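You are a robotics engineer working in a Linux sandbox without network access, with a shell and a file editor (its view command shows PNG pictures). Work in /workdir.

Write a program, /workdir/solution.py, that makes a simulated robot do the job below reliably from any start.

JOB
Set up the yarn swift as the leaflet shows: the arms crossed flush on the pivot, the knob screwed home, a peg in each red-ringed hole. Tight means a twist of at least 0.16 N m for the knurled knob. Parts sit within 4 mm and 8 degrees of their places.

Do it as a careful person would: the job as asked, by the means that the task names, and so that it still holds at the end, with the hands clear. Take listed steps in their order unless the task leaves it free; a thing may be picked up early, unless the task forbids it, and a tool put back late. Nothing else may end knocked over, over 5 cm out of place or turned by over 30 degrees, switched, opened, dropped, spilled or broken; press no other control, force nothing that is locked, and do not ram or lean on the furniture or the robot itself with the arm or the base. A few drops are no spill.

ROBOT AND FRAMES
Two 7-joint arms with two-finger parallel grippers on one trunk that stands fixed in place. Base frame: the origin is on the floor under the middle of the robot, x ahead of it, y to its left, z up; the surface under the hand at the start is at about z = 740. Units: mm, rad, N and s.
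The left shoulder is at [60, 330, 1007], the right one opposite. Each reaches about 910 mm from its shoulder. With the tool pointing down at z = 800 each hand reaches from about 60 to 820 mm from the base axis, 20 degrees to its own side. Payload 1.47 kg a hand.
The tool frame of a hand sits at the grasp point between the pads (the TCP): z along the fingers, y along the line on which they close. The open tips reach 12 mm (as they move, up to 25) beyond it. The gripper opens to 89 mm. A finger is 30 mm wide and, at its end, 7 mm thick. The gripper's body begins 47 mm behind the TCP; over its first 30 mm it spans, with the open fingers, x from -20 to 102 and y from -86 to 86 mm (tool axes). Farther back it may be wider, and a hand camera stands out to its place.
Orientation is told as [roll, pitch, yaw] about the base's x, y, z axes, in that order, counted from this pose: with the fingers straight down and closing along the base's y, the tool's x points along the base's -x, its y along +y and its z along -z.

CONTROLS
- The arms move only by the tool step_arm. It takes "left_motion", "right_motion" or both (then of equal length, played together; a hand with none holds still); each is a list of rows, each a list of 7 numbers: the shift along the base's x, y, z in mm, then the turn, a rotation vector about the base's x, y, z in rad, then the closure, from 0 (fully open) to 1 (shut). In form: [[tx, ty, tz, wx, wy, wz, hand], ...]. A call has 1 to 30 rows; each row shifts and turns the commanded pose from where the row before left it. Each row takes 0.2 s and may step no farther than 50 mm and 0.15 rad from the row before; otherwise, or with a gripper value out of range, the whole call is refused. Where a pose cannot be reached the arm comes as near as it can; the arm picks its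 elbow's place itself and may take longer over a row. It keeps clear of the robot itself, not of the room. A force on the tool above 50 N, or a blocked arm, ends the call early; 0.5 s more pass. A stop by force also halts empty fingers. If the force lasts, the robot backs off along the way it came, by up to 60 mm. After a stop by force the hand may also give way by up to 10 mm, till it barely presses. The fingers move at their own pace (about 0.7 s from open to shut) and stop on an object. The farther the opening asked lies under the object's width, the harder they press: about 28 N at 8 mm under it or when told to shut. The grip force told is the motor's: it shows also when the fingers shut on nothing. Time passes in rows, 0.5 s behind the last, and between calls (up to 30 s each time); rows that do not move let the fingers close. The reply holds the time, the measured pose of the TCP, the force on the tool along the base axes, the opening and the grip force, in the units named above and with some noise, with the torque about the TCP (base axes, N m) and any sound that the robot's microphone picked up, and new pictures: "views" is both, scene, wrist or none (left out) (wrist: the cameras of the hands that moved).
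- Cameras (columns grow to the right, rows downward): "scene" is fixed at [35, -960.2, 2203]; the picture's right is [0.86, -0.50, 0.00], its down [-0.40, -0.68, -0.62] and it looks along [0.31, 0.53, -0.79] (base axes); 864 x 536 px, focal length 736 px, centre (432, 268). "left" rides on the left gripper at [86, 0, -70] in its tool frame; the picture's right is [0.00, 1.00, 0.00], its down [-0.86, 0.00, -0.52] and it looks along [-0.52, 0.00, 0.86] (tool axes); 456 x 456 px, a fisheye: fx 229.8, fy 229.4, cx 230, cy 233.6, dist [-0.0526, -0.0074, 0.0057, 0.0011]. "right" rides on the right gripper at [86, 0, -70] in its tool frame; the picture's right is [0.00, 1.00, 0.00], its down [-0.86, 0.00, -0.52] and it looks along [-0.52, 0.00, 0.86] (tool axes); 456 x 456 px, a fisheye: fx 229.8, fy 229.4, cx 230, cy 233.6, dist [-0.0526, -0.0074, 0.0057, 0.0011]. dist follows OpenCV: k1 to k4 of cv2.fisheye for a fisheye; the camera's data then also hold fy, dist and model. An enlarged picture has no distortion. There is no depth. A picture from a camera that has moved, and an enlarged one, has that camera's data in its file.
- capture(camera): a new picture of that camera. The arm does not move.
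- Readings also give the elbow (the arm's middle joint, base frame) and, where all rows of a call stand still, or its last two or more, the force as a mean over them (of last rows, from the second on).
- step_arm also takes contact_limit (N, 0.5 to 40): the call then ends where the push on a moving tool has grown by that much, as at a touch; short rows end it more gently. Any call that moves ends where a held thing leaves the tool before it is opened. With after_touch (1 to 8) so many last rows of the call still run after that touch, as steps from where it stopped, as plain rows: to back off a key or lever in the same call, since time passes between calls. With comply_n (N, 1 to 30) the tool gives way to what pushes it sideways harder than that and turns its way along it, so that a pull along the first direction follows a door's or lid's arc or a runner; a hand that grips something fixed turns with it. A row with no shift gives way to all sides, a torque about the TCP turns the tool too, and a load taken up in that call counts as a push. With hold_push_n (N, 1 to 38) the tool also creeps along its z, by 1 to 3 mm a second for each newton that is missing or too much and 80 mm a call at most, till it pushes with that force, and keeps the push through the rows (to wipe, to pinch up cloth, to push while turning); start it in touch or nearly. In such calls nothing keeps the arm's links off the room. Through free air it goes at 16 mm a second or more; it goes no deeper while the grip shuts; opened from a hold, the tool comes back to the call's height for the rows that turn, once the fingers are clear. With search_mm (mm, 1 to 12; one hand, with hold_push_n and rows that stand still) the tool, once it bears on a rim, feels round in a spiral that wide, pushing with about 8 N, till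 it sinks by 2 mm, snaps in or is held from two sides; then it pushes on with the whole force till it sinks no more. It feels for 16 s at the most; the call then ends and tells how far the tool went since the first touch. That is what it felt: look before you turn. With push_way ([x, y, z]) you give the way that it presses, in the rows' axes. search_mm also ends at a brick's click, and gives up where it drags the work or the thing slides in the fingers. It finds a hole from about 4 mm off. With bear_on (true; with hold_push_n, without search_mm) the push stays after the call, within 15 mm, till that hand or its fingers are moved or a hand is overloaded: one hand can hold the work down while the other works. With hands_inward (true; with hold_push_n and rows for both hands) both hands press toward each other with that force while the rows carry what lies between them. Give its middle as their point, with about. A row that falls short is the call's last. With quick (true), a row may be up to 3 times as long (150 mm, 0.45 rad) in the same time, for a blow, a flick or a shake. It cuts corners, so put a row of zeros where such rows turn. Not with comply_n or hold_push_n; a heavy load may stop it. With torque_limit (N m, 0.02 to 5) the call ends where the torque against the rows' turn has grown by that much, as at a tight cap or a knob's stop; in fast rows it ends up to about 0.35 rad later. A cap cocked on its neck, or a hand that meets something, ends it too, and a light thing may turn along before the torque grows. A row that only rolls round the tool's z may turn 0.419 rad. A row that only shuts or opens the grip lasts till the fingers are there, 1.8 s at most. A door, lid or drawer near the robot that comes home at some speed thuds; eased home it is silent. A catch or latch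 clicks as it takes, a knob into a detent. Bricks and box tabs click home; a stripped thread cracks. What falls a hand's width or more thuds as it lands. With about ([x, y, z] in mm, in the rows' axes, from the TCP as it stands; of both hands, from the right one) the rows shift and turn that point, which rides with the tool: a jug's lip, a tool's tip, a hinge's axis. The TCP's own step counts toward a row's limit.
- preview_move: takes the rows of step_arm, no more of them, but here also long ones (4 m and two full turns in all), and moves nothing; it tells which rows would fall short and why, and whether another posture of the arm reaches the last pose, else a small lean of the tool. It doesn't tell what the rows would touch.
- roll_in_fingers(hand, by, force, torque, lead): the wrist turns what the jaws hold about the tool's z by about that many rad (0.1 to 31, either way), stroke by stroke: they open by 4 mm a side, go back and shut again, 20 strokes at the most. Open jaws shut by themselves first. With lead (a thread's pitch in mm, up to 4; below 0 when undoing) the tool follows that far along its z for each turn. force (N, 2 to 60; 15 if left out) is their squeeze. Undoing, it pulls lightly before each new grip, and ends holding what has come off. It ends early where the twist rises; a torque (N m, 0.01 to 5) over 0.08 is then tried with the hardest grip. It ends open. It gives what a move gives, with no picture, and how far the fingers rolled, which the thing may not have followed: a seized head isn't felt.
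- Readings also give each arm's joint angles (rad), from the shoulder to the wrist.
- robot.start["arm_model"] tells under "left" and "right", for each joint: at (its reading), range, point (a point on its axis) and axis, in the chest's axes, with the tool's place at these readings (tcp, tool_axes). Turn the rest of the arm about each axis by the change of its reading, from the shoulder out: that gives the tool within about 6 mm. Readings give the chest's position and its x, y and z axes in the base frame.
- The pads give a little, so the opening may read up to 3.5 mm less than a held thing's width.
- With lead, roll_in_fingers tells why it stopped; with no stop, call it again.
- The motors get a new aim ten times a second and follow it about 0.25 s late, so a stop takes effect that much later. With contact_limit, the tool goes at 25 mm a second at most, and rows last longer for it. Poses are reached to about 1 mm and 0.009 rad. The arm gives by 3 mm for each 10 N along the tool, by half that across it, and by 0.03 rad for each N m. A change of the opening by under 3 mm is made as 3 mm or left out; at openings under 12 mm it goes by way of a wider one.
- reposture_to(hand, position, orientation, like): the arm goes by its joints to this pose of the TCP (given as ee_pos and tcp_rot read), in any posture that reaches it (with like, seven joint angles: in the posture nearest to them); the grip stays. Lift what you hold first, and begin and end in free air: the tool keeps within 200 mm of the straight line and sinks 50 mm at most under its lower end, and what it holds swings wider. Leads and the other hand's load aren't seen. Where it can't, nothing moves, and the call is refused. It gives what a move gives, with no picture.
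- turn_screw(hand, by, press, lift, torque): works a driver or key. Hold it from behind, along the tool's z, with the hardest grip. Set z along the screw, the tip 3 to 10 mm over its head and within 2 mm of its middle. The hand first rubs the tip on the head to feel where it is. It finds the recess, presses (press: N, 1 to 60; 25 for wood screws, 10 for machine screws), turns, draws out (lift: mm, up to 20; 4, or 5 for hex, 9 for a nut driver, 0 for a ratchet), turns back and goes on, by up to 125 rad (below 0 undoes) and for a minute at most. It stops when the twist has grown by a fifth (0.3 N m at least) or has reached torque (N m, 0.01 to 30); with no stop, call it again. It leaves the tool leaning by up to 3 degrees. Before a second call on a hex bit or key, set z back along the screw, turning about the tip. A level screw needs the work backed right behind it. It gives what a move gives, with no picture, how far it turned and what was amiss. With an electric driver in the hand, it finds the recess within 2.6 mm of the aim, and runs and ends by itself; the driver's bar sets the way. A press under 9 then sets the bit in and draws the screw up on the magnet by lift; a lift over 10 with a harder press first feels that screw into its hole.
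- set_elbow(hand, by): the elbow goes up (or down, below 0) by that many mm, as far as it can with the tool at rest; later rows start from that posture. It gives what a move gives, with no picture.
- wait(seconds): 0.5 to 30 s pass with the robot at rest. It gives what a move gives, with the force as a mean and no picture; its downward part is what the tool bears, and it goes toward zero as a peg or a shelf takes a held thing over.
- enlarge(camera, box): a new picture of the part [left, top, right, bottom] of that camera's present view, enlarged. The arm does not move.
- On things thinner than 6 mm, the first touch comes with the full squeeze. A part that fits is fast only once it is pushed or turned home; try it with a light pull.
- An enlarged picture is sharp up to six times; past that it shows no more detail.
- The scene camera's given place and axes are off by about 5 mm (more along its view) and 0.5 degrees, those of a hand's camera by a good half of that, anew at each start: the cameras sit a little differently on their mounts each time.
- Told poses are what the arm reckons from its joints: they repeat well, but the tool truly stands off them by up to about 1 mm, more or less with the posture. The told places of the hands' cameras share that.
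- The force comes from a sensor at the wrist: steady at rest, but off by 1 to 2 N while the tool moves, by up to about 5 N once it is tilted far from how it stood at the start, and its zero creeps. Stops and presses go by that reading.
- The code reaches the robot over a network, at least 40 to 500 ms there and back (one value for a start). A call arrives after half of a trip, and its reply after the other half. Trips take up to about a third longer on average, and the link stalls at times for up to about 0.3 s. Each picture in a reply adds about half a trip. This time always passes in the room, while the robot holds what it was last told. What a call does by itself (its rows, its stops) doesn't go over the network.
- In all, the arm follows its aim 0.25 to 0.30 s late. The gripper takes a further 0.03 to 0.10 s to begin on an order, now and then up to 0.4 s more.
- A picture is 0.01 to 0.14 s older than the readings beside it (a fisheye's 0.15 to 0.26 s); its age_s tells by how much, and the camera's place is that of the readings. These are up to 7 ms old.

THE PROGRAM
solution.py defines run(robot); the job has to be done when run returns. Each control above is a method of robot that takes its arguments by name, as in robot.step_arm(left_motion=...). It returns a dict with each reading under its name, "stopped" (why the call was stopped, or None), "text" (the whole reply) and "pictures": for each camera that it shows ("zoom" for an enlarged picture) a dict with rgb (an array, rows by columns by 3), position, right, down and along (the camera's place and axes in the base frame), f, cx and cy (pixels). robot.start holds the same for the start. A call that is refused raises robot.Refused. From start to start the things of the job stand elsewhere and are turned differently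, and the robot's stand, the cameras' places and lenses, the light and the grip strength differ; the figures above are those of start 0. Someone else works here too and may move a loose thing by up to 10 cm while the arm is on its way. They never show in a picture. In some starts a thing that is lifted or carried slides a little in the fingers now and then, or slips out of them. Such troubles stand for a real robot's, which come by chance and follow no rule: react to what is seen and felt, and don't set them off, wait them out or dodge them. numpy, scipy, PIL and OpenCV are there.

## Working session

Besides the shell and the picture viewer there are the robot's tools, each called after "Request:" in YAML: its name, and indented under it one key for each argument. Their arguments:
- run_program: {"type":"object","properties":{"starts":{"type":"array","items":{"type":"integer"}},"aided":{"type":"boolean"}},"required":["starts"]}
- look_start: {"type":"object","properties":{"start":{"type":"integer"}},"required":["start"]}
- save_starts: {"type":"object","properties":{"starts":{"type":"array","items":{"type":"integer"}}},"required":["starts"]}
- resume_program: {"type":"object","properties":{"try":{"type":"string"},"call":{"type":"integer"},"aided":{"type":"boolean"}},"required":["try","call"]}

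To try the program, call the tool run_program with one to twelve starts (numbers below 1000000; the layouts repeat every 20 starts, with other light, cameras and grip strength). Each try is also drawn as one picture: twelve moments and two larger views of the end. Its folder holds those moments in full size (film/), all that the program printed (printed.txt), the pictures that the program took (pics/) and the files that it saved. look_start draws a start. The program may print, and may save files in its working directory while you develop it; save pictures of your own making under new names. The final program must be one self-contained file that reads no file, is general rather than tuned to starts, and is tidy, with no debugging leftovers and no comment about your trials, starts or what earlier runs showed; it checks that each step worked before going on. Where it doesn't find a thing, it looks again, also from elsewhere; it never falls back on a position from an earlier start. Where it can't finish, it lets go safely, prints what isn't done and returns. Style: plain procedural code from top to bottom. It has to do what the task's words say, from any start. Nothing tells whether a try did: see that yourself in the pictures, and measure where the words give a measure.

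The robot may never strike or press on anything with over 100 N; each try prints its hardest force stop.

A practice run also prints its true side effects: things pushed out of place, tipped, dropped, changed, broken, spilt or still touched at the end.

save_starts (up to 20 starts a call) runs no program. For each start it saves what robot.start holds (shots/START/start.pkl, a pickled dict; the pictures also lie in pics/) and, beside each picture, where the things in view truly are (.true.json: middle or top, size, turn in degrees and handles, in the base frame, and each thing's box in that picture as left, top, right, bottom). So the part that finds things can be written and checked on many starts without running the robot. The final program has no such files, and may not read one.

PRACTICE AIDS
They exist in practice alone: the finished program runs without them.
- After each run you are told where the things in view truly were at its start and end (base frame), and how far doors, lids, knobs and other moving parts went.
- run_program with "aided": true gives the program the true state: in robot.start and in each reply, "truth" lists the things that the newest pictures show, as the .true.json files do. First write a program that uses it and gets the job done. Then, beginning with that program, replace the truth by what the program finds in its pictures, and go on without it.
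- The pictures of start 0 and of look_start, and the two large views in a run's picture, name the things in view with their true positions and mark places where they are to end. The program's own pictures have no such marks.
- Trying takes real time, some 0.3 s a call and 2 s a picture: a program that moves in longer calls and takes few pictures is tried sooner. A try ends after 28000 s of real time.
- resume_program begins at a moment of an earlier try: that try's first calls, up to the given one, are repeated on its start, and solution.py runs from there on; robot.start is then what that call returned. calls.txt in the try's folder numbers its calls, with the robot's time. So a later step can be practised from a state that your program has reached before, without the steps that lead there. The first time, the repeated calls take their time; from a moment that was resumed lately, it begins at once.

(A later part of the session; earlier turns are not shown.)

```bash
cd /workdir && cat dev/src/60_job.py
```

```text
# ---------------------------------------------------------------- handling parts

# For each part: the heights above its seat at which it is lined up before a narrow place.
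GATES = {'dark arm': (34.5,), 'pale arm': (25.5, 11.5), 'knob': (8.5,), 'peg': (16.5,)}


def grip(hand, kind, width):
    if abs(set_fingers(hand, 0) + 1 - width) > 3:
        raise Trouble(f'the fingers did not close on the {kind}')


def come_down(hand, goal, height):
    """Bring the open fingers down to a pose, the last stretch lined up and gently."""
    go(hand, shifted(goal, UP * height), step=15)
    steer(hand, shifted(goal, UP * height), within=0.6)
    if not sink(hand, goal, 4, 5) and tool_pose(hand)[2, 3] > goal[2, 3] + 2.5:
        raise Trouble('the fingers met something on their way down')


def let_go(hand):
    """Open the fingers and draw them off, upward along their faces."""
    held = state['held'].pop(hand, None)
    set_fingers(hand, held['width'] + 17 if held else max(state['width'][hand], OPENING['knob']))
    aim = state['aim'][hand]
    if aim[2, 3] < TABLE + 200:
        go(hand, shifted(aim, HOVER * unit(UP - aim[2, 1] * aim[:3, 1])), step=12)


def pick_up(part, hand, grasp, style):
    """Measure a part from above and take it. Gives False instead if it lies otherwise than was planned for."""
    kind = part['kind']
    calibrate(hand)
    state['width'][hand] = OPENING[kind]
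    travel(hand, shifted(grasp, UP * HOVER))
    tilt = 0.015 if kind == 'peg' else 0.004
    pose, _ = inspect(hand, kind, part['pose'], [4, 4, 2, tilt, tilt, 0.03 * (kind in ARMS)])
    if pose is None:
        state['false leads'].append(part['lead'])
        raise Trouble(f'the {kind} is not where it was seen')
    part['pose'] = pose
    near = [(np.linalg.norm(other - grasp, axis=0) @ [50, 50, 50, 1], other, same) for other, same in grasps_of(kind, pose, style)]
    change, grasp, pose = min(near, key=lambda option: option[0], default=(np.inf, None, None))
    if change > 18:
        return False
    come_down(hand, grasp, 28)
    width = ARM_HEIGHT if kind in ARMS and roll_of(pose) % 2 else PEG_SHAFT if kind == 'peg' and style[1] else GRIP_WIDTH[kind]
    grip(hand, kind, width)
    state['loose'] = [other for other in state['loose'] if other is not part]
    state['held'][hand] = {'kind': kind, 'hold': np.linalg.inv(tool_pose(hand)) @ pose, 'from': pose,
                           'point': grip_point(kind, style[1]), 'width': width}
    go(hand, shifted(state['aim'][hand], UP * (45 if kind in ARMS else 25)), step=8)
    return True


def lower_in(hand, put, slack=2.5):
    """Lower the held part through its narrow places. Tells whether it came to bear at the height of its seat."""
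    held = state['held'][hand]
    height = tool_pose(hand)[2, 3] - put[2, 3]
    gates = GATES[held['kind']]
    gates = gates[max(0, sum(gate > height for gate in gates) - 1):]
    go(hand, at_height(state['aim'][hand], put[2, 3] + max(height, gates[0])), shifted(put, UP * gates[0]), step=10)
    for gate, below in zip(gates, gates[1:] + (-9,)):
        steer(hand, shifted(put, UP * gate), held['hold'][:3, 3])
        if not sink(hand, shifted(state['aim'][hand], UP * (below - gate)), 1.5, 4):
            return -6 < tool_pose(hand)[2, 3] - put[2, 3] < slack
    return False


def put_down(hand, places):
    """Set the held part down on the first of these places that takes it, and let it go. Gives that place."""
    held, solids = state['held'][hand], solids_of(things_about())
    slack = 14 if held['kind'] in ARMS else 4
    puts = ((*best_put(hand, held['kind'], held['hold'], place, solids), place) for place in places)
    for _, put, place in itertools.islice((option for option in puts if np.isfinite(option[0])), 4):
        travel(hand, shifted(put, UP * 40))
        if lower_in(hand, put, slack) or lower_in(hand, put, slack):
            let_go(hand)
            return place
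        go(hand, shifted(put, UP * 40), step=12)
    raise Trouble(f'there is no place to put the {held["kind"]} down')


def hand_over(giver):
    """Pass an upside-down arm to the other hand, which then has it right side up. Gives that hand."""
    held, taker = state['held'][giver], HANDS[giver == 'left']
    hold = np.linalg.inv(grasp_pose(held['kind'], np.eye(4), 0, -84))
    give, take = meeting(giver, taker, hold)
    travel(giver, give)
    steer(giver, give, within=1.0)
    state['width'][taker], state['aim'][taker] = 60.0, tool_pose(taker)
    try:
        go(taker, *plan_route(taker, backed(take)))
        steer(taker, backed(take), within=1.0)
        set_fingers(giver, 0)
        check_hold(giver)
        if not sink(taker, take, 5, 4):
            raise Trouble('the fingers met something on their way to the arm')
        grip(taker, held['kind'], ARM_WIDTH)
        state['held'] = {taker: dict(held, hold=hold, **{'from': rolled(held['from'], 2)})}
        state['busy'] = taker
    finally:
        idle = HANDS[state['busy'] == 'left']
        set_fingers(idle, 60.0)
        go(idle, backed(state['aim'][idle]), step=12)
        park(idle)
    return taker


def relay(kind, seat):
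    """Move a part to a place on the table from where it can be brought to its seat, righting an arm on the way.
    Tells whether there is such a place."""
    for part in loose_parts(kind):
        things, roll = things_about(part), roll_of(part['pose']) if kind in ARMS else 0
        lifting = best_way(part, part['pose'], things)
        for place in handy_places(part, seat) if np.isfinite(lifting[0]) else ():
            target = rolled(place, 0.55) if roll % 2 else place
            cost, hand, grasp, style = lifting if roll == 2 else best_way(part, target, things)
            if cost > 10:
                continue
            if pick_up(part, hand, grasp, style):
                if roll == 2:
                    hand = hand_over(hand)
                place = put_down(hand, handy_places(part, seat) if roll == 2 else [target])
                state['disturbed'] = True
                note_parts(look_around(place[:3, 3], hand), kind, place[:2, 3], 130)
            return True
    return False


def spin_cross(angle):
    """Straddle an arm with open fingers and lead the cross round its pivot."""
    middle, width, options = state['swift'][:3, 3], 56.0, []
    solids, fixed = solids_of(things_about()), solids_of(things_about()[len(state['mounted']):])
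    for arm, x, lean, hand in itertools.product(filter(is_mounted, ARMS), (-165, -100, -62, 62, 100, 165), (0, 0.4, -0.4), HANDS):
        sweep = angle + np.sign(angle) * (width - ARM_WIDTH) / 2 / abs(x)
        for pose in spins(arm, state['swift'] @ SEATS[arm]):
            grasp = grasp_pose(arm, pose, lean, GRIP_POINT[arm][0] - x)
            costs = [pose_cost(hand, circled(grasp, middle, share * sweep), width, fixed if share else solids, pose[2, 3])
                     for share in (0, 0.5, 1)]
            options.append((sum(costs) + 3 * abs(lean) + 60 / abs(x), hand, grasp, sweep))
    cost, hand, grasp, sweep = min(options, key=lambda option: option[0])
    if not np.isfinite(cost):
        raise Trouble('the cross is out of reach')
    state['width'][hand] = width
    travel(hand, shifted(grasp, UP * HOVER))
    come_down(hand, grasp, 28)
    circle_hand(hand, middle, sweep, 0.03, contact_limit=6)
    let_go(hand)
    state['swift'] = spun(state['swift'], angle)
    find_swift_again(hand)


def fetch(kind, seat):
    """Pick up a loose part of this kind in a way that suits its seat, making room first if need be. Gives the hand."""
    for _ in range(12):
        for part in loose_parts(kind):
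            if part['fallen']:
                examine(part)
        if not loose_parts(kind):
            raise Trouble(f'no loose {kind} was found')
        (cost, hand, grasp, style), part = plan_step(kind, seat, state['swift'])
        if np.isfinite(cost):
            if pick_up(part, hand, grasp, style):
                return hand
        elif not relay(kind, seat):
            spin_cross(np.clip(helpful_spin(kind, seat), -0.7, 0.7))
    raise Trouble(f'the {kind} could not be picked up')


def lined_up(kind, hold, seat, tool):
    """The tool pose near this one that has the held part right in its seat."""
    part = tool @ hold
    if kind in ARMS:
        return max(spins(kind, seat), key=lambda pose: pose[:3, 0] @ part[:3, 0]) @ np.linalg.inv(hold)
    return frame(seat[:3, 3], turn(swing_between(part[:3, 2], UP)) @ part[:3, :3]) @ np.linalg.inv(hold)


def measure_swift(hand, kind, seat):
    """The swift's pose from a close-up of what bears this seat, or None."""
    if kind == 'peg':
        bed = min(ARMS, key=lambda arm: abs(to_local(SEATS[arm], seat[:3, 3])[1]))
        spot = to_local(SEATS[bed], seat[:3, 3]) + UP * PEG_TIP
    else:
        bed, spot = 'dark arm' if kind == 'pale arm' else 'base', None
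    bed_seat = SEATS.get(bed, np.eye(4))
    spread = [4, 4, 1, 0.004, 0.004, 0] if bed == 'base' else [4, 4, 2, 0.012, 0.012, 0.04]
    found, _ = inspect(hand, bed, state['swift'] @ bed_seat, spread, spot)
    return None if found is None else found @ np.linalg.inv(bed_seat)


def sight_seat(hand, seat):
    """Hold the part beside its seat and measure both. Gives the tool pose that seats it."""
    held = state['held'][hand]
    kind = held['kind']
    for attempt in range(6):
        solids = solids_of(things_about())
        cost, put = best_put(hand, kind, held['hold'], state['swift'] @ seat, solids)
        if not np.isfinite(cost) or kind in ARMS and cross_room(state['swift'], [kind]) < -4:
            raise Trouble(f'the place of the {kind} is blocked or out of reach')
        travel(hand, lookout(hand, put, solids))
        if not inspect_hold(hand):
            if attempt > 1:
                break
            continue
        swift = measure_swift(hand, kind, seat)
        if swift is None:
            find_swift_again(hand)
            if kind == 'dark arm':
                state['swift'] = roomiest_cross()
            continue
        shift = apart(swift @ seat, state['swift'] @ seat)
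        state['swift'] = frame([*swift[:2, 3], TABLE], turn(UP * bearing(swift[:3, 0])))
        seated = lined_up(kind, held['hold'], swift @ seat, tool_pose(hand))
        if shift < 10 and np.linalg.norm(seated[:3, 2] - put[:3, 2]) < 0.1:
            return seated
    raise Trouble(f'the {kind} and its place could not be made out')


def set_in(hand, seat):
    """Set the held part in its seat, tapping round the measured place if it doesn't go in at once."""
    kind = state['held'][hand]['kind']
    for attempt in range(4):
        put = sight_seat(hand, seat)
        go(hand, at_height(put, state['aim'][hand][2, 3]), step=15)
        taps = [0.4 * attempt * heading(attempt + 2 * np.pi * tap / 6) for tap in range(6 * (attempt > 1))]
        for offset in [np.zeros(3)] * 2 + taps:
            if lower_in(hand, shifted(put, offset)):
                return
        go(hand, at_height(state['aim'][hand], put[2, 3] + LOOKOUT[kind][2]), step=8)
    raise Trouble(f'the {kind} would not go in')


def sits_right(hand, kind, seat, within=3.5):
    """Whether a close-up, from where the hand is or else from another side, shows the part in its seat."""
    pose, tilt = state['swift'] @ seat, 0.03 if kind == 'peg' else 0.012
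    for twist in (None, 0.7, -0.7):
        if twist and (stand := vantage(hand, to_world(pose, UP * GRIP_POINT[kind][2]), 190, twist)) is not None:
            travel(hand, stand)
        found, _ = inspect(hand, kind, pose, [3, 3, 3, tilt, tilt, 0.03 * (kind in ARMS)])
        if found is not None:
            return abs(found[2, 3] - pose[2, 3]) < within and apart(found, pose) < 9 and found[2, 2] > np.cos(0.1)
    return False


# ---------------------------------------------------------------- the knob

TIGHT, CLEAR_OF_KNOB, KNOB_HOME = 0.22, 44.0, frame(UP * THREAD_FOOT)


def circle_hand(hand, middle, angle, pace, **options):
    """Circle the hand round an upright axis, `pace` rad a row. Tells why it stopped, or None."""
    start, count = state['aim'][hand], int(np.ceil(abs(angle) / pace))
    return play(hand, [circled(start, middle, angle * (row + 1) / count) for row in range(count)], **options)


def roll_hand(hand, middle, angle, **options):
    """Turn the hand round the knob: an upright hand only needs to roll. Tells why it stopped, or None."""
    start, count = state['aim'][hand], int(np.ceil(abs(angle) / 0.3))
    if start[2, 2] > -0.999:
        return circle_hand(hand, middle, angle, 0.13, **options)
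    return play(hand, [spun(start, -angle * (row + 1) / count) for row in range(count)], **options)


def free_turn(hand, pose, middle, way, solids):
    """How far the hand can circle round the knob from this pose, one way."""
    angle = 0.0
    while angle < 2.2:
        if pose_cost(hand, circled(pose, middle, way * (angle + 0.15)), OPENING['knob'], solids, middle[2], 0) == np.inf:
            break
        angle += 0.15
    return angle


def knob_stroke(middle):
    """The hand and grasp with the longest stroke round the knob, and how far it can turn back and ahead."""
    solids = solids_of([thing for thing in things_about() if thing[0] not in ('knob', 'base')])
    options = []
    for hand, lean in itertools.product(HANDS, (0, 0.2, 0.4, 0.6)):
        grasp = grasp_pose('knob', spun(frame(middle), bearing(middle - state['shoulder'][hand])), lean)
        if np.isfinite(pose_cost(hand, grasp, OPENING['knob'], solids, middle[2])):
            back, ahead = (free_turn(hand, grasp, middle, way, solids) for way in (1, -1))
            merit = back + ahead - 3 * lean + 0.2 * (hand == state['busy']) + (hand in state['calibrated'])
            if back + ahead > 0.5:
                options.append((merit, hand, grasp, back, ahead))
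    if not options:
        raise Trouble('the knob is out of reach')
    return max(options, key=lambda option: option[0])[1:]


def knob_twist(hand, middle):
    """The torque with which the knob resists a clockwise turn."""
    lever = (tool_pose(hand)[:3, 3] - middle) / 1000
    return read(hand, 'torque')[2] + np.cross(lever, read(hand, 'wrist_force'))[2]


def tighten(hand, middle, span):
    """Turn the knob on in small steps and let it go. Tells whether its twist reached the mark."""
    play(hand, [state['aim'][hand]] * 2)
    zero, twists = knob_twist(hand, middle), [0.0]
    grip(hand, 'knob', GRIP_WIDTH['knob'])
    while twists[-1] < TIGHT and 0.06 * len(twists) < min(span, 0.9):
        play(hand, [circled(state['aim'][hand], middle, -0.06)] * 2)
        twists.append(knob_twist(hand, middle) - zero)
    set_fingers(hand, CLEAR_OF_KNOB)
    return twists[-1] >= TIGHT or min(twists[-3:]) > 0.185


def screw_home():
    """Turn the knob down stroke by stroke until it bears on the arms, then tighten it."""
    seat = (state['swift'] @ KNOB_HOME)[:3, 3] + UP * 2
    hand, grasp, back, ahead = knob_stroke(seat)
    state['width'][hand] = OPENING['knob']
    travel(hand, shifted(grasp, UP * HOVER))
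    found, _ = inspect(hand, 'knob', frame(seat + UP * 2), [3, 3, 4, 0.004, 0.004, 0])
    if found is None:
        raise Trouble('the knob was not seen on its stud')
    middle = np.array([*found[:2, 3], seat[2]])
    start, span = circled(shifted(grasp, middle - seat), middle, back), back + ahead
    go(hand, shifted(start, UP * HOVER))
    come_down(hand, start, 35)
    start, bears = state['aim'][hand], False
    for _ in range(int(9 * 2 * np.pi / span) + 4):
        if not bears:
            grip(hand, 'knob', GRIP_WIDTH['knob'])
            bears = roll_hand(hand, middle, -span, torque_limit=0.08) is not None
            set_fingers(hand, CLEAR_OF_KNOB)
        elif tighten(hand, middle, span):
            break
        else:
            bears = False
        turned = wrap(bearing(start[:3, 0]) - bearing(state['aim'][hand][:3, 0]) - span / 2) + span / 2
        roll_hand(hand, middle, turned)
        steer(hand, start, within=0.8)
    else:
        raise Trouble('the knob would not get tight')
    let_go(hand)
    if not sits_right(hand, 'knob', KNOB_HOME, within=2.5):
        raise Trouble('the knob is not down on the arms')


# ---------------------------------------------------------------- the job

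ATTEMPTS = 6


def free_hand(hand):
    """Put down what the hand holds, best where it came from, and draw the hand off."""
    state['aim'][hand] = tool_pose(hand)
    if hand not in state['held']:
        return let_go(hand)
    kind, origin = state['held'][hand]['kind'], state['held'][hand]['from']
    if state['aim'][hand][2, 3] < TABLE + 200:
        go(hand, shifted(state['aim'][hand], UP * 25), step=8)
    inspect_hold(hand)
    others = solids_of([thing for thing in things_about() if thing[0] != 'holder'])
    home = [origin] * bool(origin[2, 2] > 0.995 and origin[2, 3] < TABLE + 10 and room([origin], part_balls(kind), others) > 8)
    put_down(hand, itertools.chain(home, resting_places(kind, origin)))


def recover():
    """After trouble: empty the hand, and look where everything is now."""
    views, state['disturbed'] = [], True
    if hand := state['busy']:
        place = tool_pose(hand)[:3, 3]
        free_hand(hand)
        level_elbow(hand)
        views = look_around(place, hand)
    survey(views)


def persist(step, *arguments):
    """Do a step; after trouble, look afresh and try it again."""
    for attempt in range(ATTEMPTS):
        try:
            if attempt:
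                recover()
            return step(*arguments)
        except (Trouble, state['robot'].Refused) as trouble:
            print(f'Trouble: {trouble}.')
    raise Trouble(f'still in trouble after {ATTEMPTS} attempts')


def get_ready():
    """Park the hands, find everything, and learn how the cameras sit."""
    for hand in HANDS:
        aside = park_pose(hand)
        go(hand, at_height(state['aim'][hand], aside[2, 3]),
           circled(aside, aside[:3, 3], np.clip(wrist_twist(hand), -2, 2)), aside)
        level_elbow(hand)
    state['busy'] = None
    survey([])
    places = np.array([pose[:2, 3] for kind, pose in things_about() if kind != 'leaflet'])
    state['field'] = places.min(0), places.max(0)
    for hand in HANDS[::-1]:
        calibrate(hand)


def mount(kind, seat):
    """Fetch a part, set it in its seat, let it go and see that it sits right."""
    if kind == 'dark arm':
        state['swift'] = roomiest_cross()
    hand = fetch(kind, seat)
    set_in(hand, seat)
    let_go(hand)
    if not sits_right(hand, kind, seat):
        raise Trouble(f'the {kind} does not sit right')
    state['mounted'].append((kind, seat))


def empty_seats(seats):
    """The pegs' seats that are still to be filled, those farthest from the loose pegs first."""
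    empty = [seat for seat in seats if not any(seat is taken for _, taken in state['mounted'])]
    return sorted(empty, key=lambda seat: -sum(apart(state['swift'] @ seat, part['pose']) for part in loose_parts('peg')))


def check_pegs(seats):
    """Look whether all the pegs still stand; strike off those that don't."""
    hand = state['busy']
    views = find_swift_again(hand)
    for seat in seats:
        score, _ = find(views, 'peg', (state['swift'] @ seat)[:2, 3], 9, floor=seat[2, 3])[0]
        if score < ENOUGH['peg'] and not sits_right(hand, 'peg', seat):
            state['mounted'] = [entry for entry in state['mounted'] if entry[1] is not seat]


def clear_hands():
    """Leave nothing in the hands and park them."""
    for _ in range(3):
        try:
            if hand := state['busy']:
                free_hand(hand)
                park(hand)
            return
        except (Trouble, state['robot'].Refused) as trouble:
            print(f'Trouble: {trouble}.')
            if hand in state['held']:
                move(hand, at_height(state['aim'][hand], TABLE), step=4, contact_limit=3)
                state['held'].pop(hand)


def run(robot):
    connect(robot)
    try:
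        persist(get_ready)
        for kind in ARMS + ('knob',):
            persist(mount, kind, SEATS[kind])
        persist(screw_home)
        state['tight'] = True
        seats = persist(ring_seats)
        for _ in range(3):
            for seat in empty_seats(seats):
                persist(mount, 'peg', seat)
            persist(check_pegs, seats)
            if not empty_seats(seats):
                break
    except Trouble as trouble:
        print(f'Giving up: {trouble}.')
    clear_hands()
    kinds = [kind for kind, _ in state['mounted']]
    undone = [f'{COUNT[kind] - kinds.count(kind)} {kind} not in place' for kind in COUNT if kinds.count(kind) < COUNT[kind]]
    undone += ['the knob not tightened'] * (not state['tight'])
    print('Not done: ' + ', '.join(undone) + '.' if undone else 'The yarn swift is set up.')
```

```bash
cd /workdir && cat dev/src/10_robot.py dev/src/20_parts.py
```

```text
"""Assemble the yarn swift: dark arm, pale arm, knob, then a peg in each ringed hole."""
import itertools

import cv2
import numpy as np
from scipy.ndimage import gaussian_filter1d
from scipy.optimize import least_squares
from scipy.spatial.transform import Rotation

HANDS = ('left', 'right')
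UP = np.array([0.0, 0.0, 1.0])
TABLE = 740.0

# The robot (mm, rad).
TOOL_DOWN = np.diag([-1.0, 1.0, -1.0])
FULL_OPEN = 88.9
WRIST_BEHIND, WRIST_ASIDE, WRIST_REACH = 246.6, 76.3, 638.0
TWIST_RANGE = 2.6

state = {}


class Trouble(Exception):
    """A step did not work out."""


# ---------------------------------------------------------------- geometry

def frame(position=(0, 0, 0), axes=np.eye(3)):
    pose = np.eye(4)
    pose[:3, :3], pose[:3, 3] = axes, position
    return pose


def turn(vector):
    return Rotation.from_rotvec(vector).as_matrix()


def turn_vector(axes):
    return Rotation.from_matrix(axes).as_rotvec()


def unit(vector):
    return vector / (np.linalg.norm(vector, axis=-1, keepdims=True) + 1e-12)


def heading(angle):
    return np.array([np.cos(angle), np.sin(angle), 0.0])


def bearing(vector):
    return np.arctan2(vector[1], vector[0])


def wrap(angle, period=2 * np.pi):
    return (angle + period / 2) % period - period / 2


def to_world(pose, points):
    return np.asarray(points) @ pose[:3, :3].T + pose[:3, 3]


def to_local(pose, points):
    return (np.asarray(points) - pose[:3, 3]) @ pose[:3, :3]


def shifted(pose, shift):
    return frame(pose[:3, 3] + shift, pose[:3, :3])


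def spun(pose, angle):
    """The pose turned about its own z."""
    return pose @ frame(axes=turn(UP * angle))


def circled(pose, middle, angle):
    """The pose turned about the vertical through a point."""
    return frame(middle + turn(UP * angle) @ (pose[:3, 3] - middle), turn(UP * angle) @ pose[:3, :3])


def at_height(pose, height):
    return frame([*pose[:2, 3], height], pose[:3, :3])


def apart(one, other):
    """Level distance between two poses."""
    return np.linalg.norm(one[:2, 3] - other[:2, 3])


def swing_between(start, end):
    """The shortest turn that takes one unit vector to another, as a rotation vector."""
    cross = np.cross(start, end)
    return unit(cross) * np.arctan2(np.linalg.norm(cross), start @ end)


def tool_axes(facing, lean=0.0):
    """Fingers down, the camera on the side `facing`; a lean raises the camera."""
    return turn(UP * (facing + np.pi)) @ TOOL_DOWN @ turn([0, lean, 0])


# ---------------------------------------------------------------- the arms

def wrist_line(hand, pose):
    """From the shoulder to where the tool's axis passes the wrist."""
    return pose[:3, 3] - WRIST_BEHIND * pose[:3, 2] - state['shoulder'][hand]


def swing_and_twist(hand, pose):
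    """The tool's tilt from straight down, and the camera's side counted from straight outward."""
    swing = swing_between(-UP, pose[:3, 2])
    facing = bearing(turn(-swing) @ pose[:3, 0])
    return swing, wrap(facing - bearing(wrist_line(hand, pose)))


def reach_margin(hand, pose):
    """How far (roughly in mm) a tool pose lies inside what the arm does in its plain posture."""
    line, along = wrist_line(hand, pose), pose[:3, 2]
    stretch = np.linalg.norm(line - WRIST_ASIDE * unit(line - (line @ along) * along))
    level = np.linalg.norm(line[:2])
    twist = swing_and_twist(hand, pose)[1]
    forearm = np.arctan2(line[2], level - WRIST_ASIDE) - np.arccos(min(stretch / 650, 1.0)) - 0.22
    forearm = np.cos(forearm) * heading(bearing(line)) + np.sin(forearm) * UP
    wrist_bend = np.arccos(np.clip(forearm @ along, -1, 1))
    return min(WRIST_REACH - stretch, level - 230, 200 * (TWIST_RANGE - abs(twist)),
               200 * (wrist_bend - 0.3))


def poses_between(hand, start, goal, count, start_twist=None):
    """Poses on the straight way to the goal; the wrist turns through the middle of its range."""
    (swing0, twist0), (swing1, twist1) = swing_and_twist(hand, start), swing_and_twist(hand, goal)
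    facing0 = bearing(wrist_line(hand, start)) + (twist0 if start_twist is None else start_twist)
    facing1 = bearing(wrist_line(hand, goal)) + twist1
    return [frame(start[:3, 3] + share * (goal[:3, 3] - start[:3, 3]),
                  turn(swing0 + share * (swing1 - swing0))
                  @ tool_axes(facing0 + share * (facing1 - facing0)))
            for share in np.linspace(0, 1, count + 1)[1:]]


def read(hand, what):
    return np.array(state['reading'][f'{hand}_{what}'], float)


def tool_pose(hand):
    axes = Rotation.from_euler('xyz', read(hand, 'tcp_rot')).as_matrix() @ TOOL_DOWN
    return frame(read(hand, 'ee_pos'), axes)


def wrist_twist(hand):
    """The twist of the present aim, on the side where the last joint really stands."""
    joint = read(hand, 'joint angles')[6] * (1 if hand == 'left' else -1)
    return joint + wrap(swing_and_twist(hand, state['aim'][hand])[1] - joint)


def play(hand, poses, **options):
    """Lead one hand through the poses, a row each. Tells why it stopped, or None."""
    closure = float(np.clip(1 - state['width'][hand] / FULL_OPEN, 0, 1))
    for first in range(0, len(poses), 30):
        rows, last = [], state['aim'][hand]
        for pose in poses[first:first + 30]:
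            step = [*(pose[:3, 3] - last[:3, 3]), *turn_vector(pose[:3, :3] @ last[:3, :3].T)]
            rows.append([round(float(value), 6) + 0.0 for value in step] + [closure])
            last = pose
        reply = state['reading'] = state['robot'].step_arm(**{hand + '_motion': rows}, **options)
        stop = reply['stopped'] or ('out of reach' if 'out of reach' in reply['text'] else None)
        state['aim'][hand] = tool_pose(hand) if stop else last
        if stop:
            return stop
    return None


def move(hand, *goals, step=35.0, rest=1, **options):
    """Go in straight lines through the tool poses, standing still for `rest` rows at each."""
    start, twist, poses = state['aim'][hand], wrist_twist(hand), []
    for goal in goals:
        way = [start] + poses_between(hand, start, goal, 4, twist)
        angle = max(np.linalg.norm(turn_vector(b[:3, :3] @ a[:3, :3].T)) for a, b in zip(way, way[1:]))
        count = int(np.ceil(max(np.linalg.norm(goal[:3, 3] - start[:3, 3]) / step, 4 * angle / 0.13) - 1e-3))
        if count:
            poses += poses_between(hand, start, goal, count, twist) + [goal] * rest
            start, twist = goal, None
    return play(hand, poses, **options)


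def set_fingers(hand, width):
    state['width'][hand] = width
    play(hand, [state['aim'][hand]] * 3)
    return float(read(hand, 'width'))


def finger_reach(width):
    """How far the finger tips stand beyond the TCP at this opening."""
    return np.sqrt(55.0 ** 2 - (width / 2 - 9.0) ** 2) - 30.0


def level_elbow(hand):
    if abs(read(hand, 'joint angles')[2]) > 0.45:
        state['reading'] = state['robot'].set_elbow(hand=hand, by=200)
        state['aim'][hand] = tool_pose(hand)


def high_pose(hand, azimuth, radius, lean=0.0):
    """A pose high above the table, at a bearing and distance from the shoulder."""
    place = state['shoulder'][hand] + radius * heading(azimuth)
    return frame([place[0], place[1], TABLE + 320], tool_axes(azimuth, lean))


def park_pose(hand):
    return high_pose(hand, 1.0 if hand == 'left' else -1.0, 340)


# ---------------------------------------------------------------- pictures

def camera_pose(picture):
    axes = np.column_stack([picture['right'], picture['down'], picture['along']])
    return frame(picture['position'], Rotation.from_matrix(axes).as_matrix())


def make_view(picture, hand):
    """A picture with its camera's pose, reckoned from the tool's so that pictures and moves agree."""
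    view = {key: picture.get(key) for key in ('f', 'fy', 'cx', 'cy', 'dist')}
    told = tool_pose(hand) @ state['mount'][hand]
    view.update(rgb=np.asarray(picture['rgb'], np.float32), told=told, pose=told @ state['camera error'][hand],
                tool=tool_pose(hand), width=float(read(hand, 'width')), held=state['held'].get(hand))
    return view


def project(view, points):
    """Pixel places of points of the base frame."""
    x, y, z = np.moveaxis(to_local(view['pose'], points), -1, 0)
    if view['dist'] is None:
        scale = 1 / np.maximum(z, 1e-3)
    else:
        radius = np.hypot(x, y) + 1e-9
        angle = np.minimum(np.arctan2(radius, z), 1.5)
        scale = angle * np.polyval([*view['dist'][::-1], 1.0], angle ** 2) / radius
    return np.stack([view['f'] * x * scale + view['cx'],
                     (view['fy'] or view['f']) * y * scale + view['cy']], -1)


def in_picture(view, pixels, margin):
    size = np.array(view['rgb'].shape[1::-1])
    seen = ((pixels > margin) & (pixels < size - 1 - margin)).all(-1)
    if view['dist'] is not None:
        seen &= np.linalg.norm(pixels - [view['cx'], view['cy']], axis=-1) < 1.02 * view['f']
    return seen


def sample(image, pixels):
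    return cv2.remap(image, pixels.astype(np.float32), None, cv2.INTER_LINEAR, borderMode=cv2.BORDER_REPLICATE)


def capture(hand):
    return make_view(state['robot'].capture(camera=hand)['pictures'][hand], hand)


def close_up(hand, points):
    """An enlarged picture of the hand's camera that takes in these points."""
    lens = dict(state['lens'][hand], pose=tool_pose(hand) @ state['mount'][hand] @ state['camera error'][hand])
    size = np.array(lens['rgb'].shape[1::-1])
    pixels = np.clip(project(lens, points), 0.13 * size, 0.87 * size)
    half = max(np.ptp(pixels, axis=0).max() / 2 + 4, size.min() / 12)
    half = min(half, 0.26 * size.min())
    middle = np.clip((pixels.min(0) + pixels.max(0)) / 2, half + 0.08 * size, 0.92 * size - half)
    box = [int(value) for value in (*(middle - half), *(middle + half))]
    return make_view(state['robot'].enlarge(camera=hand, box=box)['pictures']['zoom'], hand)


def connect(robot):
    """Take over the robot's readings, shoulders and cameras as they are at the start."""
    start = robot.start
    chest = frame(start['chest position'], np.array(start['chest axes']).T)
    state.clear()
    state.update({
        'robot': robot, 'reading': start, 'busy': None,            # the last reply; the hand that is not parked
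        'aim': {}, 'width': {}, 'held': {}, 'shoulder': {},        # for each hand
        'mount': {}, 'lens': {}, 'calibrated': set(), 'camera error': dict.fromkeys(HANDS, np.eye(4)),
        'swift': frame(-UP * TABLE), 'mounted': [('base', np.eye(4))], 'rings': {}, 'tight': False,
        'loose': [], 'scenery': [], 'field': ([140, -650], [980, 850]), 'disturbed': False, 'false leads': []})
    for hand in HANDS:
        picture = start['pictures'][hand]
        state['aim'][hand], state['width'][hand] = tool_pose(hand), FULL_OPEN
        state['shoulder'][hand] = to_world(chest, start['arm_model'][hand]['point'][1])
        state['mount'][hand] = np.linalg.inv(tool_pose(hand)) @ camera_pose(picture)
        state['lens'][hand] = make_view(picture, hand)


# ---------------------------------------------------------------- the parts

# Each part's frame has its origin in the middle of its underside (a peg's: at its tip), z up.
ARM_LENGTH, ARM_WIDTH, ARM_HEIGHT, NOTCH = 360.0, 32.0, 18.0, 33.0
PEG_HOLES, PEG_HOLE, PIVOT_HOLE, RING = (85.0, 122.0, 159.0), 10.5, 9.5, (12.6, 19.0)
BASE_RADIUS, HUB_TOP, THREAD_FOOT, THREAD_START, STUD_TOP, PITCH = 81.9, 50.0, 68.5, 76.0, 82.0, 1.25
KNOB_HEIGHT, PEG_LENGTH, PEG_SHAFT, PEG_TIP, HOLDER_FLOOR = 23.0, 106.0, 16.0, 13.0, 7.0
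LEAFLET_WIDTH, LEAFLET_DEPTH, LEAFLET_HEIGHT = 420.0, 193.0, 265.0

# Turned parts: (radius, height) from the bottom up.
PROFILES = {
    'base': [(BASE_RADIUS, 0.7), (BASE_RADIUS, 9), (36, 13), (28, 22), (28, HUB_TOP), (4, HUB_TOP),
             (4, THREAD_FOOT), (4, 80), (3, STUD_TOP)],
    'knob': [(10.8, 0), (10.8, 4), (16.7, 7), (16.7, 20), (14, KNOB_HEIGHT)],
    'peg': [(4, 0), (5, 1.5), (5, PEG_TIP), (8, PEG_TIP), (8, 88), (11, 93), (11, 101), (6, PEG_LENGTH)],
}
ARMS = ('dark arm', 'pale arm')
NOTCH_SIDE = {'dark arm': 1, 'pale arm': -1}

# Where the fingers take a part, how wide it is there, and how far they open for it.
GRIP_POINT = {'knob': (0, 0, 13.5), 'peg': (0, 0, 97), **dict.fromkeys(ARMS, (-42, 0, 9))}
GRIP_WIDTH = {'knob': 34.0, 'peg': 22.0, **dict.fromkeys(ARMS, ARM_WIDTH)}
OPENING = {'knob': 52.0, 'peg': 40.0, **dict.fromkeys(ARMS, 48.0)}

# Where the parts go, in the frame of the swift: the base's, turned with the dark arm.
SEATS = {'dark arm': frame(UP * HUB_TOP), 'pale arm': spun(frame(UP * HUB_TOP), np.pi / 2),
         'knob': frame(UP * THREAD_START)}


def lowest(kind, pose):
    """The height of a part's lowest point."""
    if kind in ARMS:
        corners = [(x, y, z) for x in (-180, 180) for y in (-16, 16) for z in (0, ARM_HEIGHT)]
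        return to_world(pose, corners)[:, 2].min()
    return min(pose[2, 3] + height * pose[2, 2] - radius * np.hypot(*pose[2, :2]) for radius, height in PROFILES[kind])


def roll_of(pose):
    """By how many quarter turns an arm lies rolled over."""
    return round(np.arctan2(pose[2, 1], pose[2, 2]) / (np.pi / 2)) % 4


def rolled(pose, quarters):
    """An arm's pose after rolling it on the spot."""
    middle, axes = UP * ARM_HEIGHT / 2, turn([quarters * np.pi / 2, 0, 0])
    result = pose @ frame(middle - axes @ middle, axes)
    return shifted(result, UP * (lowest(ARMS[0], pose) - lowest(ARMS[0], result)))


def circle(middle, radius, count):
    spokes = np.array([heading(angle) for angle in np.arange(count) * 2 * np.pi / count])
    return np.asarray(middle) + radius * spokes, np.cross(UP, spokes)


def segment(start, end, count):
    start, end = np.array(start, float), np.array(end, float)
    shares = (np.arange(count)[:, None] + 0.5) / count
    return start + shares * (end - start), np.tile(unit(end - start), (count, 1))


def turned_edges(profile, eye):
    """The rims of a turned part, and the outlines of its upright stretches as seen from the eye."""
    edges = [circle(UP * height, radius, int(16 + 1.6 * radius)) for radius, height in profile]
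    for (radius, low), (other, high) in zip(profile, profile[1:]):
        if radius == other and np.hypot(*eye[:2]) > 1.5 * radius:
            for side in (-1, 1):
                spoke = radius * heading(bearing(eye) + side * np.arccos(radius / np.hypot(*eye[:2])))
                edges.append(segment(spoke + UP * low, spoke + UP * high, int(2 + (high - low) / 4)))
    return edges


def arm_edges(kind, up):
    """The rims of the face of an arm that looks up: its outline, its notch, its holes and rings."""
    end, side, gap, half = ARM_LENGTH / 2, ARM_WIDTH / 2, NOTCH / 2, ARM_HEIGHT / 2
    notched = half + half * NOTCH_SIDE[kind]
    if abs(up[1]) > 0.7:
        outline = [(end, ARM_HEIGHT - notched), (end, notched), (gap, notched), (gap, half)]
        corners = np.array([(x, np.sign(up[1]) * side, z) for x, z in outline + [(-x, z) for x, z in outline[::-1]]])
        return [segment(a, b, int(8 + np.linalg.norm(a - b) / 5)) for a, b in zip(corners, np.roll(corners, 1, 0))]
    top = half + half * np.sign(up[2])
    middle = half if top == notched else top
    edges = [circle(UP * middle, PIVOT_HOLE / 2, 24)]
    for way in (-1, 1):
        edges += [segment([way * gap, y, top], [way * end, y, top], 40) for y in (-side, side)]
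        edges += [segment([-gap, way * side, middle], [gap, way * side, middle], 8),
                  segment([way * end, -side, top], [way * end, side, top], 8),
                  segment([way * gap, -side, top], [way * gap, side, top], 12)]
    if top:
        edges += [circle([way * hole, 0, top], PEG_HOLE / 2, 16) for way in (-1, 1) for hole in PEG_HOLES]
        edges += [circle([x, 0, top], size / 2, 24) for x in state['rings'].get(kind, ()) for size in RING]
    return edges


def inside(kind, points, slack=0.0):
    """Which points (in the part's frame) lie within the part, grown by the slack."""
    x, y, z = np.moveaxis(points, -1, 0)
    if kind in PROFILES:
        radii, heights = np.array(PROFILES[kind]).T
        return (np.hypot(x, y) < np.interp(z, heights, radii) + slack) & (z > -slack) & (z < heights[-1] + slack)
    notch = (abs(x) < NOTCH / 2 - slack) & ((z - ARM_HEIGHT / 2) * NOTCH_SIDE[kind] > slack)
    return ((abs(x) < ARM_LENGTH / 2 + slack) & (abs(y) < ARM_WIDTH / 2 + slack)
            & (abs(z - ARM_HEIGHT / 2) < ARM_HEIGHT / 2 + slack) & ~notch)


def behind_gripper(view, points):
    """Which points the fingers or the gripper's body hide from a hand's camera."""
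    eye, points = to_local(view['tool'], view['pose'][:3, 3]), to_local(view['tool'], points)
    rays = points - eye
    hidden = rays[..., 0] < -2.4 * rays[..., 2]
    for x in np.linspace(-16, 16, 5):
        share = (x - eye[0]) / np.minimum(rays[..., 0], -1e-6)
        y, z = eye[1] + share * rays[..., 1], eye[2] + share * rays[..., 2]
        out, back = abs(y) - view['width'] / 2, finger_reach(view['width']) + 1.5 - z
        hidden |= (share < 1) & (back > 0) & (out > -1) & (out < 13 + 0.5 * back)
    return hidden


def visible_edges(view, kind, pose, others=()):
    """Points on the part's edges that the camera can see, and the edges' directions there."""
    eye = to_local(pose, view['pose'][:3, 3])
    edges = turned_edges(PROFILES[kind], eye) if kind in PROFILES else arm_edges(kind, pose[2, :3])
    points, tangents = (np.vstack(column) for column in zip(*edges))
    seen = in_picture(view, project(view, to_world(pose, points)), 8) & ~behind_gripper(view, to_world(pose, points))
    points, tangents = points[seen], tangents[seen]
    rays = points[:, None] + unit(eye - points)[:, None] * np.geomspace(0.5, 160, 90)[:, None]
    hidden = inside(kind, rays, -0.1).any(1)
    for other, place in others:
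        hidden |= inside(other, to_local(place, to_world(pose, rays)), 0.7).any(1)
    return points[~hidden], tangents[~hidden]
```

```bash
cd /workdir && cat dev/src/30_fit.py dev/src/35_find.py
```

```text
# ---------------------------------------------------------------- fitting edges

def edge_peaks(view, pixels, normals, reach):
    """Along each normal, the offsets (px) and strengths (0..1) of the clearest colour steps."""
    offsets = np.arange(-reach, reach + 1.0)
    line = pixels[:, None] + offsets[:, None] * normals[:, None]
    aside = normals[:, None, ::-1] * [1, -1]
    colour = np.mean([sample(view['rgb'], line + shift * aside) for shift in np.linspace(-3, 3, 7)], 0)
    slope = gaussian_filter1d(colour, 1.3, axis=1, order=1)
    grey = slope.mean(-1, keepdims=True)
    size = np.linalg.norm(grey + 3 * (slope - grey), axis=-1) / (colour.mean((1, 2))[:, None] + 30)
    before, here, after = size[:, :-2], size[:, 1:-1], size[:, 2:]
    clear = (here > before) & (here >= after) & (here > 0.012) & in_picture(view, line[:, 1:-1], 5)
    places = offsets[1:-1] + 0.5 * (after - before) / np.maximum(2 * here - before - after, 1e-6)
    strengths = clear * here ** 2 / (here ** 2 + 0.03 ** 2)
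    best = np.argsort(-strengths, axis=1)[:, :6]
    return np.take_along_axis(places * clear, best, 1), np.take_along_axis(strengths, best, 1)


def nudged(pose, change, pivot):
    """The pose shifted and turned along its own axes, about a point of its own."""
    axes = turn(change[3:])
    return pose @ frame(change[:3] + pivot - axes @ pivot, axes)


def fit(view, kind, guess, spread, pivot=(0, 0, 0), others=()):
    """Lay a part's edges on a picture. `spread` is how far the guess may be off (mm, rad) along
    the part's axes; `others` are parts that may hide it. Gives the pose and the share of edges met."""
    spread, pivot, change = np.array(spread, float), np.array(pivot, float), np.zeros(6)
    random, share = np.random.default_rng(0), 0.0
    for search in (1.0, 0.4, 0.15, 0, 0):
        pose = nudged(guess, change * spread, pivot)
        points, tangents = visible_edges(view, kind, pose, others)
        if len(points) < 20:
            return pose, 0.0
        pixels = project(view, to_world(pose, points))
        normals = unit(project(view, to_world(pose, points + 0.1 * tangents)) - pixels)[:, ::-1] * [1, -1]
        moved = [project(view, to_world(nudged(guess, (change + 0.01 * step) * spread, pivot), points))
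                 for step in np.eye(6)]
        slopes = ((np.array(moved) - pixels) * normals).sum(-1) / 0.01
        scatter = search * np.median(np.linalg.norm(slopes, axis=0))
        places, strengths = edge_peaks(view, pixels, normals, int(np.clip(3 * scatter, 7, 140)))
        places = places + (change @ slopes)[:, None]
        pixel = np.linalg.norm(to_world(pose, pivot) - view['pose'][:3, 3]) / view['f']
        trust = min(1.0, 60 / len(points)) / (0.5 ** 2 + (0.15 / pixel) ** 2)

        def agreement(changes, width):
            misses = places - (changes @ slopes)[..., None]
            return strengths * np.exp(-0.5 * (misses / width) ** 2)

        def merit(changes, width):
            return agreement(changes, width).max(-1).mean(-1) - 0.004 * (changes ** 2).sum(-1)

        trials, widths = change[None], [1.5, 1.2, 1.0, 1.0]
        if search:
            widths = np.geomspace(max(scatter / 4, 1.5), 1.5, 8)
            trials = change + search * random.normal(size=(1000, 6)) * np.linspace(0.3, 1.6, 1000)[:, None]
            trials = np.vstack([change, trials[np.argsort(-merit(trials, widths[0]))[:24]]])
        for width in widths:
            weights = agreement(trials, width)
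            weights = trust * weights / (weights.sum(-1, keepdims=True) + 0.2)
            normal = np.einsum('tn,in,jn->tij', weights.sum(-1), slopes, slopes) + np.eye(6)
            trials = np.linalg.solve(normal, ((weights * places).sum(-1) @ slopes.T)[..., None])[..., 0]
        change = trials[np.argmax(merit(trials, 1.5))]
        share = float(agreement(change, 1.5).max(-1).mean())
    return nudged(guess, change * spread, pivot), share


def camera_error(views, places, height):
    """How a camera really sits, from its views of one point at a known height; and the worst miss left."""
    rays = [to_local(view['pose'], place) for view, place in zip(views, places)]

    def misses(values):
        error = frame(values[:3], turn(values[3:6]))
        found = np.array([to_world(view['told'] @ error, ray) for view, ray in zip(views, rays)])
        return np.r_[(found - [*values[6:], height]).ravel(), 0.1 * values[:3], 70 * values[3:6]]

    best = least_squares(misses, [0, 0, 0, 0, 0, 0, *places[0][:2]], x_scale='jac')
    return frame(best.x[:3], turn(best.x[3:6])), abs(best.fun[:-6]).max()


# ---------------------------------------------------------------- finding things

CELL = 3.0
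COLOURS = ('wood', 'pale', 'dark', 'red', 'brass', 'light', 'white', 'reddish')


def ramp(values, low, high):
    return np.clip((values - low) / (high - low), 0, 1)


def colour_maps(view):
    """For each pixel, how much it has of each of the COLOURS, judged against the greys in view."""
    if 'colours' not in view:
        logs = np.log(cv2.GaussianBlur(view['rgb'], (0, 0), 0.6) + 8)
        tints = np.dstack([logs[..., 0] - logs[..., 1], logs[..., 1] - logs[..., 2], logs.mean(-1)])
        upper = tints[:2 * len(tints) // 3]
        grey = (abs(upper[..., 0]) < 0.16) & (abs(upper[..., 1] - 0.05) < 0.16) & (upper[..., 2] > 4.2)
        red, yellow, light = np.moveaxis(tints - (np.median(upper[grey], 0) if grey.any() else 0), -1, 0)
        wood = ramp(red + yellow, 0.15, 0.4) * ramp(red, 0.03, 0.12) * ramp(yellow - red, -0.6, -0.3)
        pale = ramp(yellow - red, -0.08, 0.04)
        glare = ramp(cv2.morphologyEx(light, cv2.MORPH_TOPHAT, np.ones((61, 61))), 0.35, 0.6) * (light > 0.3)
        maps = [wood, wood * pale, wood * (1 - pale), ramp(red - yellow, 0.25, 0.65),
                np.maximum(wood * pale, glare), light / 0.4, np.maximum(light, -0.05) / 0.3 * (1 - wood),
                ramp(red - yellow, 0.0, 0.6)]
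        view['colours'] = np.dstack(maps).astype(np.float32)
    return view['colours']


def uncovered(view, things, height):
    """A mask of the picture, 0 where it shows the held part or whatever of the things rises above a height."""
    mask = np.ones(view['rgb'].shape[:2], np.float32)
    held = [(view['held']['kind'], view['tool'] @ view['held']['hold'])] if view['held'] else []
    for kind, pose in held + list(things):
        balls = part_balls(kind)
        for middle, radius in zip(to_world(pose, balls[:, :3]), balls[:, 3]):
            if middle[2] + radius > TABLE + height:
                size = view['f'] * (radius + 4) / np.linalg.norm(middle - view['pose'][:3, 3])
                cv2.circle(mask, project(view, middle).round().astype(int).tolist(), int(size) + 1, 0.0, -1)
    return mask


def top_view(views, grid, height, things=(), floor=0.0):
    """The colours on a level grid at this height above the table, merged from the views that see it."""
    points = np.dstack([grid, np.full(grid.shape[:2], TABLE + height)])
    total, weights = 0.0, 0.0
    for view in views:
        pixels, rays = project(view, points), view['pose'][:3, 3] - points
        seen = in_picture(view, pixels, 2) & ~behind_gripper(view, points)
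        weight = ramp(cv2.distanceTransform(seen.astype(np.uint8), cv2.DIST_L2, 3), 1, 25)
        weight = weight * (100 * rays[..., 2] / (rays ** 2).sum(-1)) ** 3
        free = sample(uncovered(view, things, max(floor + 3, height - 25)), pixels)
        total = total + (weight * free)[..., None] * sample(colour_maps(view), pixels)
        weights = weights + weight * (free + 1e-3)
    with np.errstate(invalid='ignore'):
        return (total / weights[..., None]).astype(np.float32)


def ring_pairs(more, more_height, less, less_height, count=12):
    return list(zip(circle(UP * more_height, more, count)[0], circle(UP * less_height, less, count)[0]))


def pattern(kind):
    """What marks a thing: groups of (colour, pairs), where each pair's first point has more of the
    colour than its second; and the turns about the vertical that are to be tried."""
    if kind == 'base':
        return [('wood', ring_pairs(20, HUB_TOP, 62, 10)), ('light', ring_pairs(92, 10, 72, 10, 16))], [0.0]
    if kind == 'cross':
        arms = [(colour, to_world(seat, pairs)) for arm, seat in state['mounted'] if arm in ARMS
                for colour, pairs in pattern(arm)[0][:2]]
        return pattern('base')[0][1:] * 2 + arms, np.arange(0, np.pi, 0.04)
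    if kind == 'knob':
        pairs = ring_pairs(10, KNOB_HEIGHT, 27, KNOB_HEIGHT, 16)
        groups = [('brass', pairs[first:first + 2]) for first in range(0, 16, 2)]
        return groups + [('pale', ring_pairs(14, KNOB_HEIGHT, 30, KNOB_HEIGHT))], [0.0]
    if kind == 'peg':
        height = PEG_LENGTH - 7
        return [('red', ring_pairs(6, height, 19, height)), ('red', ring_pairs(0, height, 26, height))], [0.0]
    if kind == 'lying peg':
        shaft = [[([x, 0, 11], [x, side * 17, 11]) for x in (25, 42, 59, 76)] for side in (-1, 1)]
        groups = [('red', ring_pairs(5, 11, 20, 11)), ('red', ring_pairs(0, 11, 26, 11))]
        return groups + [('wood', pairs) for pairs in shaft], np.arange(0, 2 * np.pi, 0.07)
    if kind == 'leaflet':
        half, slope = LEAFLET_WIDTH / 2, LEAFLET_DEPTH / LEAFLET_HEIGHT
        groups = [[([5, y, 0], [-9, y, 0]) for y in np.linspace(10 - half, half - 10, 16)]]
        groups += [[([slope * z + x, way * (half - 5), z], [slope * z + x, way * (half + 9), z])
                    for z in (0, 40, 80) for x in (8, 20)] for way in (-1, 1)]
        return [('white', pairs) for pairs in groups[:1] + groups], np.arange(-1.2, 1.2, 0.03)
    top, end = ARM_HEIGHT, ARM_LENGTH / 2
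    groups = [[([way * x, side * 10, top], [way * x, side * 29, top]) for x in (30, 65, 103, 140, 172) for side in (-1, 1)]
              for way in (-1, 1)]
    groups.append([([way * (end - 7), y, top], [way * (end + 9), y, top]) for way in (-1, 1) for y in (-7, 7)])
    return [(kind.split()[0], pairs) for pairs in groups], np.arange(0, np.pi, 0.04)


def find(views, kind, middle, reach, count=1, floor=0.0, things=()):
    """The likeliest places of a thing within `reach` of a point, as (score from 0 to 1, pose), best first.
    It rests `floor` above the table; `things` are known already and are not to be taken for it."""
    groups, angles = pattern(kind)
    groups = [(COLOURS.index(colour), np.array(pairs, float)) for colour, pairs in groups]
    points = np.vstack([pairs.reshape(-1, 3) for _, pairs in groups])
    rim, cells = int(np.hypot(*points.T[:2]).max() / CELL) + 2, (np.ones(2) * reach / CELL).astype(int)
    axes = [middle[axis] + CELL * np.arange(-cells[axis] - rim, cells[axis] + rim + 1) for axis in (0, 1)]
    grid = np.dstack(np.meshgrid(*axes, indexing='ij'))
    tops = {height: np.moveaxis(top_view(views, grid, floor + height, things, floor), -1, 0).copy()
            for height in set(points[:, 2])}

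    def probe(colour, point):
        row, column = np.round(point[:2] / CELL).astype(int) + rim
        return tops[point[2]][colour, row:row + 2 * cells[0] + 1, column:column + 2 * cells[1] + 1]

    best, best_angle = np.zeros(2 * cells + 1), np.zeros(2 * cells + 1)
    for angle in angles:
        score = 1.0
        for colour, pairs in groups:
            pairs = np.round(pairs @ turn(UP * angle).T, 6)
            steps = sum(np.nan_to_num(np.clip(probe(colour, more) - probe(colour, less), -1, 1), nan=0.2)
                        for more, less in pairs)
            score = score * np.maximum(steps / len(pairs), 0) ** (1 / len(groups))
        best_angle[score > best], best = angle, np.maximum(best, score)
    grid, found = grid[rim:-rim, rim:-rim], []
    for _ in range(count):
        cell = np.unravel_index(np.argmax(best), best.shape)
        found.append((float(best[cell]), frame([*grid[cell], TABLE + floor], turn(UP * best_angle[cell]))))
        best[np.linalg.norm(grid - grid[cell], axis=-1) < (200 if kind == 'leaflet' else 30)] = 0
    return found
```

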